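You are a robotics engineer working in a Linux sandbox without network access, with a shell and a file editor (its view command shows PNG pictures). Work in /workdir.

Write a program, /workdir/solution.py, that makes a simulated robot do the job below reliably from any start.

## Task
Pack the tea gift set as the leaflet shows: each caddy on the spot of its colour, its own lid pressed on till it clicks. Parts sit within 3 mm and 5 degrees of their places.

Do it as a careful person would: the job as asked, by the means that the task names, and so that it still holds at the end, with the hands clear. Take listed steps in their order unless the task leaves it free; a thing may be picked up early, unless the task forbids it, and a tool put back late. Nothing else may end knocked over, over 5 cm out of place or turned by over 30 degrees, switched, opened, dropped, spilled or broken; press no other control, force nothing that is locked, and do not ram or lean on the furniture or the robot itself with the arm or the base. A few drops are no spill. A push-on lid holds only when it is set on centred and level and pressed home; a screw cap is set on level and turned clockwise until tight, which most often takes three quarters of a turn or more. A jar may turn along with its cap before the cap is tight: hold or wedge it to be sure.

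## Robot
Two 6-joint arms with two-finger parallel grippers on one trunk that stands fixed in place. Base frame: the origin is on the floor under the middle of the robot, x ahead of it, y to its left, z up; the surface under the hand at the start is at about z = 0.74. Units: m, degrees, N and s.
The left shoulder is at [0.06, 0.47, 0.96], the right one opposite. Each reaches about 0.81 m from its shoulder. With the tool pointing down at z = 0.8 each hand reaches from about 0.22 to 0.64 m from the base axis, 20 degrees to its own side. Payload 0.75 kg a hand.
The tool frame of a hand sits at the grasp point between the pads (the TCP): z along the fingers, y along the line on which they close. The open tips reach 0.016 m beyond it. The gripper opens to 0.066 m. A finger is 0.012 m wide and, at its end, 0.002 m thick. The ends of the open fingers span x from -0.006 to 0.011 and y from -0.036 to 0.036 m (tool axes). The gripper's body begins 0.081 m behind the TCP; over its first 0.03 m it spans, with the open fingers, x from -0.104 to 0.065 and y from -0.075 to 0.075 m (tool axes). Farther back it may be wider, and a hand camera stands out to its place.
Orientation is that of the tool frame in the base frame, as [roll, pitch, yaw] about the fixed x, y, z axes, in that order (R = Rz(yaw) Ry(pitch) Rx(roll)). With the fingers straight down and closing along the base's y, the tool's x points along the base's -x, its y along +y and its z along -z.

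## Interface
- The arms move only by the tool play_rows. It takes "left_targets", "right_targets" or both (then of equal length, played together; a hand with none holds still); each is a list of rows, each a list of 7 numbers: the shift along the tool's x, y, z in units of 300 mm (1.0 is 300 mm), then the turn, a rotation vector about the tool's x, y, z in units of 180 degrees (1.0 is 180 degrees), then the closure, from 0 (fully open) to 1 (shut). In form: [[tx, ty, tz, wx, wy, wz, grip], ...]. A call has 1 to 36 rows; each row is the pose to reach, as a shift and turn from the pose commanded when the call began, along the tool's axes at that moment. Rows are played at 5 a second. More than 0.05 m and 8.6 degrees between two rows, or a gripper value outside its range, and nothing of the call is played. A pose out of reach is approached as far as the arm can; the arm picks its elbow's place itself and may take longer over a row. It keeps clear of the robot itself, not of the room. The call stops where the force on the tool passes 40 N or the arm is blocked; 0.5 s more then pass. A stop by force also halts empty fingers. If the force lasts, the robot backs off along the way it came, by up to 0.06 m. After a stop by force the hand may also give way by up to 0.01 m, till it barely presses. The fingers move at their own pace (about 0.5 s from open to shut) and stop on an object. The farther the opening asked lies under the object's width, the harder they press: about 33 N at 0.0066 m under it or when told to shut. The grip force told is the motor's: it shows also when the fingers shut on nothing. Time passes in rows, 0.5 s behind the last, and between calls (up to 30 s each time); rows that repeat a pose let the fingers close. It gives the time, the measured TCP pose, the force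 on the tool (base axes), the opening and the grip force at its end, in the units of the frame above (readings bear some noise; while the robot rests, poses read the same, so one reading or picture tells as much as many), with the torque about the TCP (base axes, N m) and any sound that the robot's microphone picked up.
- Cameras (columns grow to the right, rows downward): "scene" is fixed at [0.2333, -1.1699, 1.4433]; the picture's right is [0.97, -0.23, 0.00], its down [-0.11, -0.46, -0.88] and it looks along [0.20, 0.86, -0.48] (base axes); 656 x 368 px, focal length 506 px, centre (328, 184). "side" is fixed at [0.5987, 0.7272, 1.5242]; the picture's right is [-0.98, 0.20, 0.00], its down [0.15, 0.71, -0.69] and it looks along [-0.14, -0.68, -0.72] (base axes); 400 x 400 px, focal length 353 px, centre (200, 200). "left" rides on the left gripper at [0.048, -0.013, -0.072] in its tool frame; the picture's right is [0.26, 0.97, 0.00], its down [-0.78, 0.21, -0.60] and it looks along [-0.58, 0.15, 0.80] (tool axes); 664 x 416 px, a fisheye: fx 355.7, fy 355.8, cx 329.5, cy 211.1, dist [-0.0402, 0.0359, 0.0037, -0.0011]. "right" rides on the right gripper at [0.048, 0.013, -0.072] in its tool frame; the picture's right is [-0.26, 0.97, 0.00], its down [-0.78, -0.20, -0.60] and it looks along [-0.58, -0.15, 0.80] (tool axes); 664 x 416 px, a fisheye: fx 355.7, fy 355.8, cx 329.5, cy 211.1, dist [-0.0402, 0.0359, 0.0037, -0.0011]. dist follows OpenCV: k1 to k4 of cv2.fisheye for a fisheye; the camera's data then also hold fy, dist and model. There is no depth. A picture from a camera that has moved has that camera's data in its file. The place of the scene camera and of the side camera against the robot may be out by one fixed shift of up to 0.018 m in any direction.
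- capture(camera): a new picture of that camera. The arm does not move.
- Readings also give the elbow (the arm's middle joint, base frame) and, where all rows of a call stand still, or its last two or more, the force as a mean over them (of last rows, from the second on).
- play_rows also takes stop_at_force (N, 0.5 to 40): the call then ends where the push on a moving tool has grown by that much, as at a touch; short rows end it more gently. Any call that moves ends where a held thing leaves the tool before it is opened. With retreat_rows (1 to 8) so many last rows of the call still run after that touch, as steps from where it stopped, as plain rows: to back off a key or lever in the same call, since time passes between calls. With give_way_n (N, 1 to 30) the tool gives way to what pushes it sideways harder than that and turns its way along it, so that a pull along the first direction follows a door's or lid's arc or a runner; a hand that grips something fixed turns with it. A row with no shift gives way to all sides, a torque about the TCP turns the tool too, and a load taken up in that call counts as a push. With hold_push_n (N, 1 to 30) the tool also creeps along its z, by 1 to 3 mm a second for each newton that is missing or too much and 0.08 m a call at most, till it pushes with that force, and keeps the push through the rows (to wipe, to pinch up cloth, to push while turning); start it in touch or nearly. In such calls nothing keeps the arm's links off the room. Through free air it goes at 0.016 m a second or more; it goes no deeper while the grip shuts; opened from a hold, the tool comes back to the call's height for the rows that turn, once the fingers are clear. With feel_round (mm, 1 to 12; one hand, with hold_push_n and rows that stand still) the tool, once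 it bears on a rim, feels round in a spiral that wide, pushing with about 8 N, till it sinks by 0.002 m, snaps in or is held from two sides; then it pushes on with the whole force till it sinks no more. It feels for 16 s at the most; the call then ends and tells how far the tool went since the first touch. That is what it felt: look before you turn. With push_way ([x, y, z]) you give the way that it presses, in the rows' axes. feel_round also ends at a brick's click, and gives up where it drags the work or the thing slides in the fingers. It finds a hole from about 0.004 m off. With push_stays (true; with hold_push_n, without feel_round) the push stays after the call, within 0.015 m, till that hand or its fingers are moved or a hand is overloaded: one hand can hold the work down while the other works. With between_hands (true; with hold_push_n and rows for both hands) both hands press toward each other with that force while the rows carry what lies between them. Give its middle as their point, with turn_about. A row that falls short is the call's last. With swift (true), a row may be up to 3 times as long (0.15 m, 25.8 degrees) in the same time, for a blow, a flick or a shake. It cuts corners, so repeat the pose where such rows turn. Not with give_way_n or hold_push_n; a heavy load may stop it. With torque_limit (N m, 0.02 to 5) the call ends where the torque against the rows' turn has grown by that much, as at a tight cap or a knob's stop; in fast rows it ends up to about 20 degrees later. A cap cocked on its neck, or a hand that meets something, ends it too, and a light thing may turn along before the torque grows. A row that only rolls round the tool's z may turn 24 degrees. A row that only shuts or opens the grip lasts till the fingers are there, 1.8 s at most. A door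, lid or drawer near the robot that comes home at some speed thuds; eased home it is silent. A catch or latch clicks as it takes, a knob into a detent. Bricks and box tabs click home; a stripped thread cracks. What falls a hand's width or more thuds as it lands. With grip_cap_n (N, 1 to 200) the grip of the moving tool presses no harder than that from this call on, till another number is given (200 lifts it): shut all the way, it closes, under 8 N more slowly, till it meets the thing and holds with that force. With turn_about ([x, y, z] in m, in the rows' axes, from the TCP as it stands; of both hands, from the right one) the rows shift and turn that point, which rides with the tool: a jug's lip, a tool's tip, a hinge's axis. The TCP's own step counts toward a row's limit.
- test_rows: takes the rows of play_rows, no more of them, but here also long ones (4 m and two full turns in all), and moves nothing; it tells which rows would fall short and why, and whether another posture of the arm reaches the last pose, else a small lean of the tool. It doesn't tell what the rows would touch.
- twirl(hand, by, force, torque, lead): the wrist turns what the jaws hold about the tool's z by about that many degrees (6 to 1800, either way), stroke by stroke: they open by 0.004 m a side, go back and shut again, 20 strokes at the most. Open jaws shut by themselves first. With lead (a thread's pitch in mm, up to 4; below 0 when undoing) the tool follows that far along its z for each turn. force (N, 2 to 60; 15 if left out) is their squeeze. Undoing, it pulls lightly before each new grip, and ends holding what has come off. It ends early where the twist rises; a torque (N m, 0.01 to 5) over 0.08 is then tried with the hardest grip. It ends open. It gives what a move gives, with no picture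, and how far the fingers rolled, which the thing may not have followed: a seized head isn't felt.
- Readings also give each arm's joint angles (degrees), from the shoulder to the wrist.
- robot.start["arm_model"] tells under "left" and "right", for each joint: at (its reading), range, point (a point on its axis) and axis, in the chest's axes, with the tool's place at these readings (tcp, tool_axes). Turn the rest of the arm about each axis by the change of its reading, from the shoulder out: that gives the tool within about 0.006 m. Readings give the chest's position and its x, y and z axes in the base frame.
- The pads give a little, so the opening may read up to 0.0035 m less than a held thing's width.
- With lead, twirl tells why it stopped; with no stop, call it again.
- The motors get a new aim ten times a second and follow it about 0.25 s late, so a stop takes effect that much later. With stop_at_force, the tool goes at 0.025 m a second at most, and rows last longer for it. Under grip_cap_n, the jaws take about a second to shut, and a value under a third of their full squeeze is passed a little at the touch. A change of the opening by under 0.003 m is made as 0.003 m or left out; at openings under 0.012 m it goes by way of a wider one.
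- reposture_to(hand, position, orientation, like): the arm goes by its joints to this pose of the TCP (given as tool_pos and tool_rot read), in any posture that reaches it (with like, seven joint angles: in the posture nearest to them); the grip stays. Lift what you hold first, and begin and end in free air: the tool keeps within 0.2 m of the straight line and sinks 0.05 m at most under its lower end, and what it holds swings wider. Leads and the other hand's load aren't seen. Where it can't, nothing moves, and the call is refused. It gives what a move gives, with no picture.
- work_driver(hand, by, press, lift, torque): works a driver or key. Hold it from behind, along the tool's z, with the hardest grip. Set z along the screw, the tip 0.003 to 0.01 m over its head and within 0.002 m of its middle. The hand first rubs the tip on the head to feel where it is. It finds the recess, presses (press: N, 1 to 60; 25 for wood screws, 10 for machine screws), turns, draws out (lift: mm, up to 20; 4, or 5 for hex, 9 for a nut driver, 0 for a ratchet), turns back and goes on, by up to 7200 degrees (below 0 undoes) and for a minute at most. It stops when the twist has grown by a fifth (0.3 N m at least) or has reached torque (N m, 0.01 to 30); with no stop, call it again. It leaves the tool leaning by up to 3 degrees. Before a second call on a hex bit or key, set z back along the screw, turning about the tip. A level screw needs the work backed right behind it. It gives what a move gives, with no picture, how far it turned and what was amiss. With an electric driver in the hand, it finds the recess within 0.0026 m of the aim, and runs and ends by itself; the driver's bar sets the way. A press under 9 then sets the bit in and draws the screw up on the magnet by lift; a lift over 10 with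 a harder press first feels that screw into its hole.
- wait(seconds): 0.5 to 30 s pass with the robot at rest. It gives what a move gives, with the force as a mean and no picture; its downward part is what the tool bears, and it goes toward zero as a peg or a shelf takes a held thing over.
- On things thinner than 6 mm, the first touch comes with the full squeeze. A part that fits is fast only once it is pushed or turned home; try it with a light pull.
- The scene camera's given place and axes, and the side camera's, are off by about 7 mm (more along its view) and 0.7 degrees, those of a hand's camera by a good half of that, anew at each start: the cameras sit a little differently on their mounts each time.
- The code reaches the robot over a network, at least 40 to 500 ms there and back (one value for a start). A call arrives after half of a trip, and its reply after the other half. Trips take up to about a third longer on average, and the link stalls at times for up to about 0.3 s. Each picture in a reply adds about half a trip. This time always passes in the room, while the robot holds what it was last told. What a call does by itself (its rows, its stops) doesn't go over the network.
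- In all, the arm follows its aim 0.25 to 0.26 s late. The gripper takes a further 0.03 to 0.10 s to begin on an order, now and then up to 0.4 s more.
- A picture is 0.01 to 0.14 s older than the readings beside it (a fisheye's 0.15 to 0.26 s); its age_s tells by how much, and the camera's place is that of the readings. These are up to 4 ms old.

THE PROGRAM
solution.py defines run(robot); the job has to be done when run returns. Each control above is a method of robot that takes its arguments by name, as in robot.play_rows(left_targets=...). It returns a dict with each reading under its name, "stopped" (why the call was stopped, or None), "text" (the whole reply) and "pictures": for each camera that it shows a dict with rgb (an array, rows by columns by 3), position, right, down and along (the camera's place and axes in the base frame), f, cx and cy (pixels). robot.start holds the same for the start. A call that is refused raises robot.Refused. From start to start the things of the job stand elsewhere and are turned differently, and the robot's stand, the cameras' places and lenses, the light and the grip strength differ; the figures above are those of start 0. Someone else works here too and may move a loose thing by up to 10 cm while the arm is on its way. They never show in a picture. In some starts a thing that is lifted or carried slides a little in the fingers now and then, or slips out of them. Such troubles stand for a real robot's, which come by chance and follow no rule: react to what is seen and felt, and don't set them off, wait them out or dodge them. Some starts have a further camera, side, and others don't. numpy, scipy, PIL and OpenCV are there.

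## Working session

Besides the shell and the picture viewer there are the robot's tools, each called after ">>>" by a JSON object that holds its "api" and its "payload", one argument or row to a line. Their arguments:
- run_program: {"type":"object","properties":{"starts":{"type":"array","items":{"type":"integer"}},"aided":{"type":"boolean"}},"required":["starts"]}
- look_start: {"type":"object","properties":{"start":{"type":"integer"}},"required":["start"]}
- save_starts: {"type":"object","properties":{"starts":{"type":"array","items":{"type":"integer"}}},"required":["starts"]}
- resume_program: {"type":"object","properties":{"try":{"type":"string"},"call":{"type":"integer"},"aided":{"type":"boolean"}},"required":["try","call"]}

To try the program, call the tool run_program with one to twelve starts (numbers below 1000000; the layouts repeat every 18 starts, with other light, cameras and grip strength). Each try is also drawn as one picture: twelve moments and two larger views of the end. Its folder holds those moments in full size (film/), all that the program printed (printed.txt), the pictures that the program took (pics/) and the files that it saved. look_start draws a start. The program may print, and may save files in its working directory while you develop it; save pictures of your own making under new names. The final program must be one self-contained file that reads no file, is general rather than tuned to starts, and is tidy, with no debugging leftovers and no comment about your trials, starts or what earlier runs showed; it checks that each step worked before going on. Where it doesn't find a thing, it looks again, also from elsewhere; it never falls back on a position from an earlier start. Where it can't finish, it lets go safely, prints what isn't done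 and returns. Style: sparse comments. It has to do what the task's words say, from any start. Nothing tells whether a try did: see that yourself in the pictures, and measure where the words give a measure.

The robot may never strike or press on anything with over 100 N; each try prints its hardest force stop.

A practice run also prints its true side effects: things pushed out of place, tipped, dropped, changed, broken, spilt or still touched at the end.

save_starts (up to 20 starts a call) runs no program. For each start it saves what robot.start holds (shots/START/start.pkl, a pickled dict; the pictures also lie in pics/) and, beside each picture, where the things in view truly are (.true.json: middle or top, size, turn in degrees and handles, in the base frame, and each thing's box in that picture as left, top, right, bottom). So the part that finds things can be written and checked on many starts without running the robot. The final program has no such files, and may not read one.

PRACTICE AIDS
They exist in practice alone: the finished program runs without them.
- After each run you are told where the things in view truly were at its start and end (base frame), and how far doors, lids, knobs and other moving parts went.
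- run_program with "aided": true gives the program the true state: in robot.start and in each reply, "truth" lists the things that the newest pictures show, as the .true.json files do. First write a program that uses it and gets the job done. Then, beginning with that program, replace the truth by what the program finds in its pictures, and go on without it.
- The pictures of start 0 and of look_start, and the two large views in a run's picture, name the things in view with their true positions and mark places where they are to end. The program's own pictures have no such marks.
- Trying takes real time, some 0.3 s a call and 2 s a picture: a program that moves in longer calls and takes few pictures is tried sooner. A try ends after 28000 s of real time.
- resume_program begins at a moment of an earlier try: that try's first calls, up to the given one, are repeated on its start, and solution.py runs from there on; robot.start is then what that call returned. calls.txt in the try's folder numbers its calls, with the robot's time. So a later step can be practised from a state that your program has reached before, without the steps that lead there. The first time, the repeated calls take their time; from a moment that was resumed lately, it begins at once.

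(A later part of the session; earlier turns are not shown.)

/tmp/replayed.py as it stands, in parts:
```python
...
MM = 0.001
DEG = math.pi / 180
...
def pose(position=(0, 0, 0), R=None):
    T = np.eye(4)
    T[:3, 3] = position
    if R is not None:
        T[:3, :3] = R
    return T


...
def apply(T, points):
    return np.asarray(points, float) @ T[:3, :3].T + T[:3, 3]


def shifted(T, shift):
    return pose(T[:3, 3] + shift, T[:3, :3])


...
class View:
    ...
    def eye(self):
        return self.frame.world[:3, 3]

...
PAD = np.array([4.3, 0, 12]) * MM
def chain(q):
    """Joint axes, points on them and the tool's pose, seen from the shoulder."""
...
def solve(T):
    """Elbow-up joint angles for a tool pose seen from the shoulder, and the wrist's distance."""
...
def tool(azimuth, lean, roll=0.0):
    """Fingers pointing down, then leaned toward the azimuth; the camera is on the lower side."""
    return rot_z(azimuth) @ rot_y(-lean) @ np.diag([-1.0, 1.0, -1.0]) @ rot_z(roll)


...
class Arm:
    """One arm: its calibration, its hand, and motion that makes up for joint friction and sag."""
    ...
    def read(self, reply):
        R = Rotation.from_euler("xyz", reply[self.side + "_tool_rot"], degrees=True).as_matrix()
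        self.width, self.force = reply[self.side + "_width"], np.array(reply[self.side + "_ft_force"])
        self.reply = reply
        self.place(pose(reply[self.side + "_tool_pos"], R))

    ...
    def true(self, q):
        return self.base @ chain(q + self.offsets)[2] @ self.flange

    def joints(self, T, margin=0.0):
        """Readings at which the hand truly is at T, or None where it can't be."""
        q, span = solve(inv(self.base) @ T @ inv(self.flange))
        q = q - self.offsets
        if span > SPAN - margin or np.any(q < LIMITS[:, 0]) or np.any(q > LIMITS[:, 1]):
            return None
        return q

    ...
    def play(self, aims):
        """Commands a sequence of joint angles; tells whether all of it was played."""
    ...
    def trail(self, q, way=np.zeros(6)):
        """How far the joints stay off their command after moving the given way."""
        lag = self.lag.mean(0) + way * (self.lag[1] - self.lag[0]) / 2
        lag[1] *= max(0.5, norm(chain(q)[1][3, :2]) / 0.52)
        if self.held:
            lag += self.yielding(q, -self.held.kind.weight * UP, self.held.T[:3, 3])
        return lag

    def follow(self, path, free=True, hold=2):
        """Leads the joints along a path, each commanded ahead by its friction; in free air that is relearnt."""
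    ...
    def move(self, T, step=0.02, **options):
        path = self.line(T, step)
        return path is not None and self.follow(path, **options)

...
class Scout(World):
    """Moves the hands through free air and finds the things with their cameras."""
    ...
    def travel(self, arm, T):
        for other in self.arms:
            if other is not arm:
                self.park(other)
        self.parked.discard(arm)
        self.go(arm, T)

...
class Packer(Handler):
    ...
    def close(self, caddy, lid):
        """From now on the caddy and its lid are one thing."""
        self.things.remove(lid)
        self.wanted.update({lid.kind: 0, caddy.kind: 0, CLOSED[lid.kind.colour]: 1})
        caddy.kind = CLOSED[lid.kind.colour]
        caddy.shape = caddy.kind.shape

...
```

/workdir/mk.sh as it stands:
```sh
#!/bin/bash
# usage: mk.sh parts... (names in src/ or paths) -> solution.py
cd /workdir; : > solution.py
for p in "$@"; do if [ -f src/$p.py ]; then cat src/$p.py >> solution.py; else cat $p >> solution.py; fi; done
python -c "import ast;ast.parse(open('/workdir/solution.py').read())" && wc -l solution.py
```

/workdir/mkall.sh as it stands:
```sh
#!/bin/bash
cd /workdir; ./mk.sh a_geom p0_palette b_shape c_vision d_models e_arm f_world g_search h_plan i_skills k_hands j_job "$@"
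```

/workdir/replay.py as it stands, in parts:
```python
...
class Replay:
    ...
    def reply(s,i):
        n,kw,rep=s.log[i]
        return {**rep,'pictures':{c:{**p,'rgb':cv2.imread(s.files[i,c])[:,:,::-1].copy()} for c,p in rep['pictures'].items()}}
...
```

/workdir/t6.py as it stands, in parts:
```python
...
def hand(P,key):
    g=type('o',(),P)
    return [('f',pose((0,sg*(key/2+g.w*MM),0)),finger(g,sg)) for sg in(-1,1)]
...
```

```bash
cd /workdir && cat > exp/e20.py <<'E'


def run(robot):
    np.set_printoptions(precision=2, suppress=True, linewidth=200, sign=' ')
    out = open('dev.txt', 'w')
    w = Scout(robot); arm = w.arms[0]
    T = pose([0.55, 0.08, 0.90], tool(-38, 32)); w.travel(arm, T)
    def q_now():
        return np.array(arm.reply['left_joint angles'])[[0, 1, 3, 4, 5, 6]] * [-1, 1, 1, -1, 1, -1]
    for j, step in ((4, 0.1), (3, 0.15), (2, 0.12), (1, 0.2), (0, 0.06)):
        aim = solve(arm.command)[0]; a0 = aim.copy(); q0 = q_now(); R = []
        for d in [1] * 10 + [-1] * 16 + [1] * 6:
            aim = aim + d * step * DEG * np.eye(6)[j]
            arm.play([aim] * 3); R.append(q_now() - q0)
        R = np.array(R)
        print('joint', j + 1, 'step', step, file=out); print(R.T.round(1), file=out)
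    rng = np.random.default_rng(0)
    for k in range(16):
        d = np.r_[0, 0, 0, rng.uniform(-0.6, 0.6, 3)] * DEG; t = arm.q + d; H = arm.true(t); arm.follow([t])
        print('trim', d[3:] / DEG, (arm.q - t) / DEG, (apply(arm.hand.T, PAD) - apply(H, PAD)) / MM, file=out)
    out.close()
E
./mkall.sh exp/e20.py
```

```text
1950 solution.py
```

>>> {"api": "run_program", "payload": {
  "starts": [28],
  "aided": true
}}

```text
start 28: the program ran to its end; ended at 233 s after 180 calls; force stops 0; side effects: none; picture: runs/016_start28/film.png
truly, at the start (base frame, m): long divider middle [0.485, -0.22, 0.765], turned 0.0 degrees; short divider middle [0.33, -0.02, 0.765], turned -90.0 degrees; short divider middle [0.37, -0.02, 0.765], turned -90.0 degrees; short divider middle [0.41, -0.02, 0.765], turned -90.0 degrees; green tea caddy middle [0.651, 0.332, 0.778], turned -41.0 degrees; tea cup middle [0.662, 0.236, 0.773], turned 81.0 degrees; blue tea caddy middle [0.355, 0.122, 0.778], turned -80.0 degrees; tea cup middle [0.637, 0.424, 0.773], turned -153.0 degrees; orange tea caddy middle [0.518, 0.192, 0.778], turned 57.0 degrees; tea cup middle [0.408, 0.219, 0.773], turned 35.0 degrees; black tea caddy middle [0.307, 0.289, 0.778], turned -119.0 degrees; tea cup middle [0.326, 0.207, 0.773], turned 85.0 degrees; case cover middle [0.479, -0.442, 0.803], turned -136.0 degrees; green caddy lid middle [0.553, 0.365, 0.756], turned -45.0 degrees; blue caddy lid middle [0.445, 0.437, 0.754], turned 30.0 degrees; orange caddy lid middle [0.406, 0.328, 0.756], turned -13.0 degrees
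truly, at the end (base frame, m): long divider middle [0.485, -0.22, 0.765], turned 0.0 degrees; short divider middle [0.33, -0.02, 0.765], turned -90.0 degrees; short divider middle [0.37, -0.02, 0.765], turned -90.0 degrees; short divider middle [0.41, -0.02, 0.765], turned -90.0 degrees; green tea caddy middle [0.651, 0.332, 0.778], turned -41.0 degrees; tea cup middle [0.662, 0.236, 0.773], turned 81.0 degrees; blue tea caddy middle [0.355, 0.122, 0.778], turned -80.0 degrees; tea cup middle [0.637, 0.424, 0.773], turned -153.0 degrees; orange tea caddy middle [0.518, 0.192, 0.778], turned 57.0 degrees; tea cup middle [0.408, 0.219, 0.773], turned 35.0 degrees; black tea caddy middle [0.307, 0.289, 0.778], turned -119.0 degrees; tea cup middle [0.326, 0.207, 0.773], turned 85.0 degrees; case cover middle [0.479, -0.442, 0.803], turned -136.0 degrees; green caddy lid middle [0.553, 0.365, 0.756], turned -45.0 degrees; blue caddy lid middle [0.445, 0.437, 0.754], turned 30.0 degrees; orange caddy lid middle [0.406, 0.328, 0.756], turned -13.0 degrees
```

```bash
cd /workdir && cat runs/016_start28/dev.txt | sed 's/  */ /g; s/-0\. /0 /g; s/0\. /0 /g; s/ 0\./ ./g; s/-0\./-./g'
```

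```text
joint 5 step .1
[[ 0 0 0 0 0 0 0 0 0 0 0 0 0 0 0 0 0 0 0 0 0 0 0 0 0 0 0 0 0 0 0 0 ]
 [ 0 0 .2 .2 .2 .3 .3 .3 .4 .4 .4 .4 .5 .5 .5 .5 .5 .5 .5 .5 .5 .5 .5 .6 .6 .6 .6 .6 .6 .6 .6 .6]
 [ 0 0 -.7 -.7 -.8 -.8 -.9 -.9 -.9 -.9 -1. -1.2 -1.3 -1.3 -1.3 -1.3 -1.2 -1.2 -1.2 -1.2 -1.1 -1.1 -1.1 -1.1 -.9 -.8 -.8 -.8 -.9 -.9 -.9 -.9]
 [-.1 -.1 -.1 -.1 -.1 -.1 -.1 0 0 0 0 0 0 .2 .2 0 .1 .1 .1 0 .1 .1 .1 .1 0 -.1 -.1 -.1 -.1 0 0 0 ]
 [-.1 -.1 .7 .7 .7 .7 1. 1. 1.3 1.3 1.3 1.6 1.6 1.5 1.4 1. 1. 1. 1. .6 .5 .5 .5 .5 -.4 -.4 -.5 -.1 -.1 -.1 -.1 -.1]
 [ .2 .2 .2 .2 .2 .2 .2 .2 .2 .2 .2 .2 .2 .2 .2 .3 .3 .3 .3 .4 .3 .3 .3 .3 .3 .3 .3 .3 .3 .3 .3 .3]]
joint 4 step .15
[[ 0 0 0 0 0 0 0 0 0 0 0 0 0 0 0 0 0 0 0 0 0 0 0 0 0 0 0 0 0 0 0 0 ]
 [ 0 0 0 0 .1 .1 .1 .1 .1 .1 .1 .1 .1 .1 .1 .1 .1 .1 .1 .1 .1 .2 .2 .2 .1 .1 .1 .1 .1 .1 .1 .1]
 [ 0 0 -.1 -.2 -.2 -.2 -.3 -.3 -.3 -.3 -.3 -.4 -.4 -.3 -.3 -.3 -.3 -.3 -.3 -.3 -.3 -.3 -.2 -.2 -.2 0 .1 .1 .1 .1 .1 .1]
 [ 0 0 0 .8 .6 .8 .9 1.1 1.1 1.2 1.2 1.3 1.2 1.1 1.1 1. .8 .6 .3 .3 0 -.3 -.3 -.5 -.5 -.8 -.8 -.6 -.6 -.5 -.5 -.3]
 [ .5 .5 .7 .8 .8 .8 .8 .8 .8 .8 .8 .8 .8 .8 .8 .8 .8 .8 .8 .8 .8 .5 .5 .5 .5 .3 .3 .3 .3 .3 .3 .4]
 [ 0 0 0 -.2 -.1 -.1 -.1 -.1 -.1 -.1 -.1 -.1 -.1 -.1 -.1 -.1 -.1 -.1 -.1 -.1 -.1 -.1 -.1 -.1 -.1 0 0 0 0 0 0 0 ]]
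joint 3 step .12
[[ 0 0 0 0 0 0 0 0 0 0 0 0 0 0 0 0 0 0 0 0 0 0 0 0 0 0 0 0 0 0 0 0 ]
 [ 0 0 0 0 0 0 0 0 0 0 0 0 0 0 0 0 0 0 0 0 0 0 0 0 0 0 0 0 0 0 0 0 ]
 [ 0 0 0 .2 .5 .5 .5 .9 .9 1.3 1.3 1.3 1.2 .8 .4 .3 .3 .3 .3 .2 .1 -.3 -.3 -.4 -.4 -.4 -.4 -.4 -.4 -.3 -.3 -.3]
 [ 0 .1 .1 .2 .2 .4 .4 .4 .4 .4 .4 .4 .4 .4 .4 .2 .2 .5 .5 .3 .3 .2 .6 .4 .4 .4 .4 .4 .4 .4 .5 .6]
 [ .2 .1 .1 -.1 -.3 .2 .2 -.1 -.1 -.4 -.5 -.4 -.1 .2 .5 .3 .2 .1 .1 .1 .1 .3 .2 0 0 .1 .1 0 -.3 -.3 .2 .2]
 [ 0 0 0 -.1 -.1 -.1 -.1 -.1 -.1 -.1 -.1 -.1 -.1 -.1 -.1 -.1 -.1 -.1 -.1 -.1 -.1 0 -.1 -.1 -.1 -.1 -.1 -.1 -.1 -.1 -.1 -.2]]
joint 2 step .2
[[ 0 0 0 0 0 0 0 0 0 0 0 0 0 0 0 0 0 0 0 0 0 0 0 0 0 0 0 0 0 0 0 0 ]
 [ 0 0 0 .2 .3 .7 .8 1. 1.1 1.3 1.3 1.3 1.3 1.3 1.3 1.3 1.3 1.2 1.2 1.2 1.1 1.1 .8 .7 .3 .2 .1 .1 .1 0 0 0 ]
 [ .1 .1 .2 .2 .2 .2 .2 .2 .2 .3 .3 .3 .1 .1 .1 .2 .2 .1 .1 .1 .1 .1 0 0 0 0 .1 .1 .1 .1 .1 .3]
 [ 0 -.4 -.4 -.4 -.4 -.4 -.4 -.3 -.3 -.3 -.1 0 -.2 -.2 -.2 -.3 -.3 -.3 -.7 -.8 -.8 -.8 -.5 -.5 0 0 0 -.1 -.2 -.2 .1 -.3]
 [-.3 -.4 -.5 -.2 -.2 .1 0 -.1 -.2 -.2 0 0 -.2 -.3 .1 -.4 -.4 .3 -.1 -.1 .2 .3 -.1 .1 -.3 -.3 -.3 -.3 -.3 -.6 -.5 -.1]
 [ 0 0 0 0 0 0 0 0 0 0 -.1 -.1 -.1 -.1 -.1 -.1 -.1 -.1 .7 .7 .7 .7 .2 .1 0 0 0 0 0 0 -.1 -.1]]
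joint 1 step .06
[[ 0 .1 .1 .2 .2 .4 .4 .4 .5 .5 .5 .5 .5 .4 .4 .4 .4 .2 .2 0 0 0 0 0 -.1 -.2 -.2 -.2 -.2 -.1 0 0 ]
 [ 0 0 0 0 0 0 .1 .1 .1 .1 0 .1 .1 .1 .1 .1 0 0 0 0 0 0 0 0 0 0 0 0 0 0 0 0 ]
 [-.1 -.1 -.1 -.1 -.1 -.2 -.2 -.2 0 0 0 0 0 0 0 0 .2 .2 .2 .2 .2 .2 .1 .1 .1 .1 0 0 0 0 0 0 ]
 [ 0 -.1 -.2 -.3 -.3 -.4 -.4 -.4 .1 .1 .2 .3 .3 .4 -.3 -.3 0 .1 .2 .3 .3 .3 -.3 -.3 -.3 -.3 -.3 -.3 -.3 -.4 -.4 -.5]
 [ .1 .1 .1 .1 .1 .2 .2 .2 -.5 -.5 -.5 -.5 -.4 -.4 -.4 -.4 -.5 -.5 -.5 -.3 -.3 -.3 -.2 -.2 -.2 -.1 -.1 -.1 -.1 -.1 -.1 -.1]
 [ .1 .3 .4 .5 .5 .8 .8 .9 .3 .3 .2 .1 .1 -.1 .6 .6 .5 .3 .2 0 0 0 .6 .6 .6 .6 .6 .6 .6 .7 .8 .9]]
trim [ .16 -.28 -.55] [0 0 .03 .1 -.05 -.07] [ .14 .12 -.11]
trim [-.58 .38 .5 ] [0 -.01 .29 -.27 -.36 .23] [-.62 -.4 -1.2 ]
trim [ .13 .28 .05] [-.01 -.04 .37 .41 -.1 -.21] [-.54 1.55 -1.9 ]
trim [ .52 .38 -.6 ] [ 0 0 .03 -.07 .29 -.09] [-.93 .59 -.74]
trim [ .43 -.56 .28] [-.02 .07 -.13 -.42 .21 .22] [-.88 -.84 -.32]
trim [-.39 .44 .05] [ .01 -.05 .05 .15 .17 -.12] [-.24 .82 -.02]
trim [-.24 -.09 -.57] [-.01 -.05 .07 -.12 -.03 .22] [-.37 -.2 .14]
trim [-.45 .2 .18] [-.01 .02 -.06 .31 .13 -.26] [ .24 .58 -.05]
trim [ .14 -.14 .6 ] [-.01 -.03 -.02 .54 -.2 -.17] [ 1.37 .45 .87]
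trim [ .58 .22 .18] [ .03 .03 -.11 -.16 .46 .06] [-.8 .57 -.34]
trim [ .23 -.13 -.44] [-.03 -.01 -.13 -.13 .18 -.1 ] [-.37 -.58 .66]
trim [ .27 .03 -.23] [ .01 -.03 .02 -.27 -.13 .23] [-.12 -.69 .35]
trim [-.02 .47 .52] [ .03 .02 -.1 -.09 0 .02] [ .42 -.18 .42]
trim [-.17 .09 -.21] [-.02 .01 -.34 -.27 .44 0 ] [-.4 -.77 1.35]
trim [ .11 -.19 -.13] [0 -.01 -.13 -.18 -.17 .09] [ .61 -1.11 1.27]
trim [ .47 -.33 .15] [ .01 -.08 -.1 .18 .4 -.01] [-.17 .92 .8 ]
```

```bash
cd /workdir && cat > exp/e20.py <<'E'


def run(robot):
    np.set_printoptions(precision=2, suppress=True, linewidth=200, sign=' ')
    out = open('dev.txt', 'w')
    w = Scout(robot); arm = w.arms[0]
    def follow(self, path, free=True, hold=2):
        at, way, aims = self.q.copy(), np.zeros(6), []
        for q in path:
            moves = np.abs(q - at) > 0.05 * DEG
            way, at = np.where(moves, np.sign(q - at), way), np.where(moves, q, at)
            aims.append(q - self.trail(q, way))
        a = aims[-1]; s = a - (way[1] or 1) * SIZE * DEG * np.eye(6)[1]
        done = self.play(aims + [s, a] * COUNT + [a] * 2)
        miss = np.clip(self.q - path[-1], -0.5 * DEG, 0.5 * DEG) * np.abs(way)
        self.lag += miss * (0.35 + 0.15 * np.outer([-1, 1], way))
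        return done
    global SIZE, COUNT
    T = pose([0.55, 0.08, 0.90], tool(-38, 32)); w.travel(arm, T); Arm.follow = follow
    for SIZE, COUNT in ((0, 0), (0.5, 1), (0.5, 2), (0.9, 1), (0.9, 2)):
        rng = np.random.default_rng(0); E = []; Q = []; F = []; P = []
        for k in range(16):
            H = shifted(T, rng.uniform(-3, 3, 3) * MM); arm.move(H); E.append(arm.miss(H)); Q.append((arm.q - arm.joints(H)) / DEG)
            if k % 2:
                d = np.r_[0, 0, 0, rng.uniform(-0.6, 0.6, 3)] * DEG; t = arm.q + d; H = arm.true(t); arm.follow([t]); F.append(arm.miss(H)); P.append((arm.q - t) / DEG)
        rms = lambda x: np.sqrt(np.square(x).mean(0))
        print(SIZE, COUNT, 'full', rms(E) / MM, rms(Q), 'trim', rms(F) / MM, rms(P), file=out); print(arm.lag / DEG, file=out)
    out.close()
E
./mkall.sh exp/e20.py
```

```text
1957 solution.py
```

>>> {"api": "run_program", "payload": {
  "starts": [28],
  "aided": true
}}

```text
start 28: the program ran to its end; ended at 220 s after 124 calls; force stops 0; side effects: none; picture: runs/017_start28/film.png
truly, at the start (base frame, m): long divider middle [0.485, -0.22, 0.765], turned 0.0 degrees; short divider middle [0.33, -0.02, 0.765], turned -90.0 degrees; short divider middle [0.37, -0.02, 0.765], turned -90.0 degrees; short divider middle [0.41, -0.02, 0.765], turned -90.0 degrees; green tea caddy middle [0.651, 0.332, 0.778], turned -41.0 degrees; tea cup middle [0.662, 0.236, 0.773], turned 81.0 degrees; blue tea caddy middle [0.355, 0.122, 0.778], turned -80.0 degrees; tea cup middle [0.637, 0.424, 0.773], turned -153.0 degrees; orange tea caddy middle [0.518, 0.192, 0.778], turned 57.0 degrees; tea cup middle [0.408, 0.219, 0.773], turned 35.0 degrees; black tea caddy middle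 [0.307, 0.289, 0.778], turned -119.0 degrees; tea cup middle [0.326, 0.207, 0.773], turned 85.0 degrees; case cover middle [0.479, -0.442, 0.803], turned -136.0 degrees; green caddy lid middle [0.553, 0.365, 0.756], turned -45.0 degrees; blue caddy lid middle [0.445, 0.437, 0.754], turned 30.0 degrees; orange caddy lid middle [0.406, 0.328, 0.756], turned -13.0 degrees
truly, at the end (base frame, m): long divider middle [0.485, -0.22, 0.765], turned 0.0 degrees; short divider middle [0.33, -0.02, 0.765], turned -90.0 degrees; short divider middle [0.37, -0.02, 0.765], turned -90.0 degrees; short divider middle [0.41, -0.02, 0.765], turned -90.0 degrees; green tea caddy middle [0.651, 0.332, 0.778], turned -41.0 degrees; tea cup middle [0.662, 0.236, 0.773], turned 81.0 degrees; blue tea caddy middle [0.355, 0.122, 0.778], turned -80.0 degrees; tea cup middle [0.637, 0.424, 0.773], turned -153.0 degrees; orange tea caddy middle [0.518, 0.192, 0.778], turned 57.0 degrees; tea cup middle [0.408, 0.219, 0.773], turned 35.0 degrees; black tea caddy middle [0.307, 0.289, 0.778], turned -119.0 degrees; tea cup middle [0.326, 0.207, 0.773], turned 85.0 degrees; case cover middle [0.479, -0.442, 0.803], turned -136.0 degrees; green caddy lid middle [0.553, 0.365, 0.756], turned -45.0 degrees; blue caddy lid middle [0.445, 0.437, 0.754], turned 30.0 degrees; orange caddy lid middle [0.406, 0.328, 0.756], turned -13.0 degrees
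```

```bash
cd /workdir && cat runs/017_start28/dev.txt | sed 's/  */ /g'
```

```text
0 0 full [ 1.65 1.38] [ 0.12 0.18 0.36 0.16 0.23 0.25] trim [ 0.77 0.58] [ 0.03 0.06 0.22 0.16 0.41 0.32]
[[ 0.08 2.16 0.81 -0.02 0.3 -0.04]
 [-0.14 0.28 -0.11 -0.13 0.16 -0.11]]
0.5 1 full [ 1.11 1.72] [ 0.08 0.2 0.29 0.22 0.2 0.3 ] trim [ 0.88 0.35] [ 0.03 0.02 0.07 0.17 0.31 0.22]
[[ 0.17 2.19 0.93 -0.14 0.26 0.17]
 [-0.02 0.34 0.16 -0.23 0.29 0.16]]
0.5 2 full [ 1.37 1.72] [ 0.07 0.13 0.27 0.24 0.31 0.29] trim [ 1.12 0.71] [ 0.02 0.06 0.1 0.24 0.26 0.19]
[[ 0.08 2.29 0.74 0.01 0.01 0.14]
 [-0.08 0.29 0.31 0. -0.04 -0.24]]
0.9 1 full [ 1.33 1.53] [ 0.1 0.16 0.33 0.28 0.26 0.35] trim [ 0.8 0.93] [ 0.02 0.04 0.22 0.13 0.31 0.25]
[[ 0.07 2.3 0.45 0.08 0.19 -0.03]
 [-0.08 0.56 0.11 0.11 0.25 -0.19]]
0.9 2 full [ 1.31 1.15] [ 0.08 0.17 0.29 0.2 0.24 0.2 ] trim [ 0.95 1.34] [ 0.04 0.06 0.27 0.16 0.31 0.26]
[[ 0.12 2.29 0.8 -0.05 -0.03 0.02]
 [-0.04 0.38 0.35 0.06 0.01 -0.05]]
```

```bash
cd /workdir && python - <<'E'
p='exp/e20.py'; s=open(p).read()
s=s.replace("a = aims[-1]; s = a - (way[1] or 1) * SIZE * DEG * np.eye(6)[1]\n        done = self.play(aims + [s, a] * COUNT + [a] * 2)",
"""if SIZE[5]: way[5] = 1
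        a = path[-1] - self.trail(path[-1], way); s = a - np.where(way, way, 1) * SIZE * DEG
        if COUNT: done = self.play(aims + [s, a] * COUNT + [a] * 2)
        else:
            T = chain(a)[2]; done = True
            self.read(robot.reposture_to(hand=self.side, position=(T[:3, 3] + self.shoulder).tolist(), orientation=Rotation.from_matrix(T[:3, :3]).as_euler("xyz", degrees=True).tolist())); self.command = T
            self.read(robot.wait(seconds=0.5))""")
s=s.replace("((0, 0), (0.5, 1), (0.5, 2), (0.9, 1), (0.9, 2))","((np.zeros(6), 0), (np.r_[0, 0, 0, 0, 0, 3.], 1), (np.r_[0, 0, 0, 0, 0, 6.], 1), (np.r_[.2, 1.3, .5, .3, .3, 2], 1))").replace("range(16)","range(20)")
open(p,'w').write(s)
E
./mkall.sh exp/e20.py
```

```text
1962 solution.py
```

>>> {"api": "run_program", "payload": {
  "starts": [28],
  "aided": true
}}

```text
start 28: the program ran to its end; ended at 222 s after 154 calls; force stops 0; side effects: none; picture: runs/018_start28/film.png
truly, at the start (base frame, m): long divider middle [0.485, -0.22, 0.765], turned 0.0 degrees; short divider middle [0.33, -0.02, 0.765], turned -90.0 degrees; short divider middle [0.37, -0.02, 0.765], turned -90.0 degrees; short divider middle [0.41, -0.02, 0.765], turned -90.0 degrees; green tea caddy middle [0.651, 0.332, 0.778], turned -41.0 degrees; tea cup middle [0.662, 0.236, 0.773], turned 81.0 degrees; blue tea caddy middle [0.355, 0.122, 0.778], turned -80.0 degrees; tea cup middle [0.637, 0.424, 0.773], turned -153.0 degrees; orange tea caddy middle [0.518, 0.192, 0.778], turned 57.0 degrees; tea cup middle [0.408, 0.219, 0.773], turned 35.0 degrees; black tea caddy middle [0.307, 0.289, 0.778], turned -119.0 degrees; tea cup middle [0.326, 0.207, 0.773], turned 85.0 degrees; case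 cover middle [0.479, -0.442, 0.803], turned -136.0 degrees; green caddy lid middle [0.553, 0.365, 0.756], turned -45.0 degrees; blue caddy lid middle [0.445, 0.437, 0.754], turned 30.0 degrees; orange caddy lid middle [0.406, 0.328, 0.756], turned -13.0 degrees
truly, at the end (base frame, m): long divider middle [0.485, -0.22, 0.765], turned 0.0 degrees; short divider middle [0.33, -0.02, 0.765], turned -90.0 degrees; short divider middle [0.37, -0.02, 0.765], turned -90.0 degrees; short divider middle [0.41, -0.02, 0.765], turned -90.0 degrees; green tea caddy middle [0.651, 0.332, 0.778], turned -41.0 degrees; tea cup middle [0.662, 0.236, 0.773], turned 81.0 degrees; blue tea caddy middle [0.355, 0.122, 0.778], turned -80.0 degrees; tea cup middle [0.637, 0.424, 0.773], turned -153.0 degrees; orange tea caddy middle [0.518, 0.192, 0.778], turned 57.0 degrees; tea cup middle [0.408, 0.219, 0.773], turned 35.0 degrees; black tea caddy middle [0.307, 0.289, 0.778], turned -119.0 degrees; tea cup middle [0.326, 0.207, 0.773], turned 85.0 degrees; case cover middle [0.479, -0.442, 0.803], turned -136.0 degrees; green caddy lid middle [0.553, 0.365, 0.756], turned -45.0 degrees; blue caddy lid middle [0.445, 0.437, 0.754], turned 30.0 degrees; orange caddy lid middle [0.406, 0.328, 0.756], turned -13.0 degrees
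```

```bash
cd /workdir && cat runs/018_start28/dev.txt | sed 's/  */ /g'
```

```text
[ 0. 0. 0. 0. 0. 0.] 0 full [ 1.07 0.97] [ 0.08 0.12 0.25 0.29 0.28 0.29] trim [ 0.8 0.53] [ 0.02 0.05 0.11 0.16 0.25 0.16]
[[ 0.12 2.22 1.09 -0.01 0.23 0.25]
 [-0.03 0.33 0.33 -0.08 -0.19 -0.06]]
[ 0. 0. 0. 0. 0. 3.] 1 full [ 1.48 1.58] [ 0.09 0.19 0.39 0.22 0.24 0.32] trim [ 0.72 0.8 ] [ 0.03 0.04 0.14 0.21 0.19 0.26]
[[ 0.11 2.4 0.47 0.03 0.23 0.05]
 [-0.1 0.58 0.01 0.3 0.18 -0.55]]
[ 0. 0. 0. 0. 0. 6.] 1 full [ 1.01 0.87] [ 0.09 0.12 0.25 0.19 0.28 0.33] trim [ 0.74 0.31] [ 0.04 0.05 0.11 0.24 0.15 0.25]
[[ 0.07 2.12 0.61 0.07 0.16 0.2 ]
 [-0.06 0.44 0.3 0.08 0.26 -0.19]]
[ 0.2 1.3 0.5 0.3 0.3 2. ] 1 full [ 1.4 1.14] [ 0.11 0.13 0.27 0.18 0.23 0.3 ] trim [ 1.17 1.73] [ 0.07 0.06 0.26 0.14 0.25 0.25]
[[ 0.12 2.17 1.08 0.31 -0. 0.14]
 [-0.14 0.23 0.26 0.12 -0.2 -0.32]]
```

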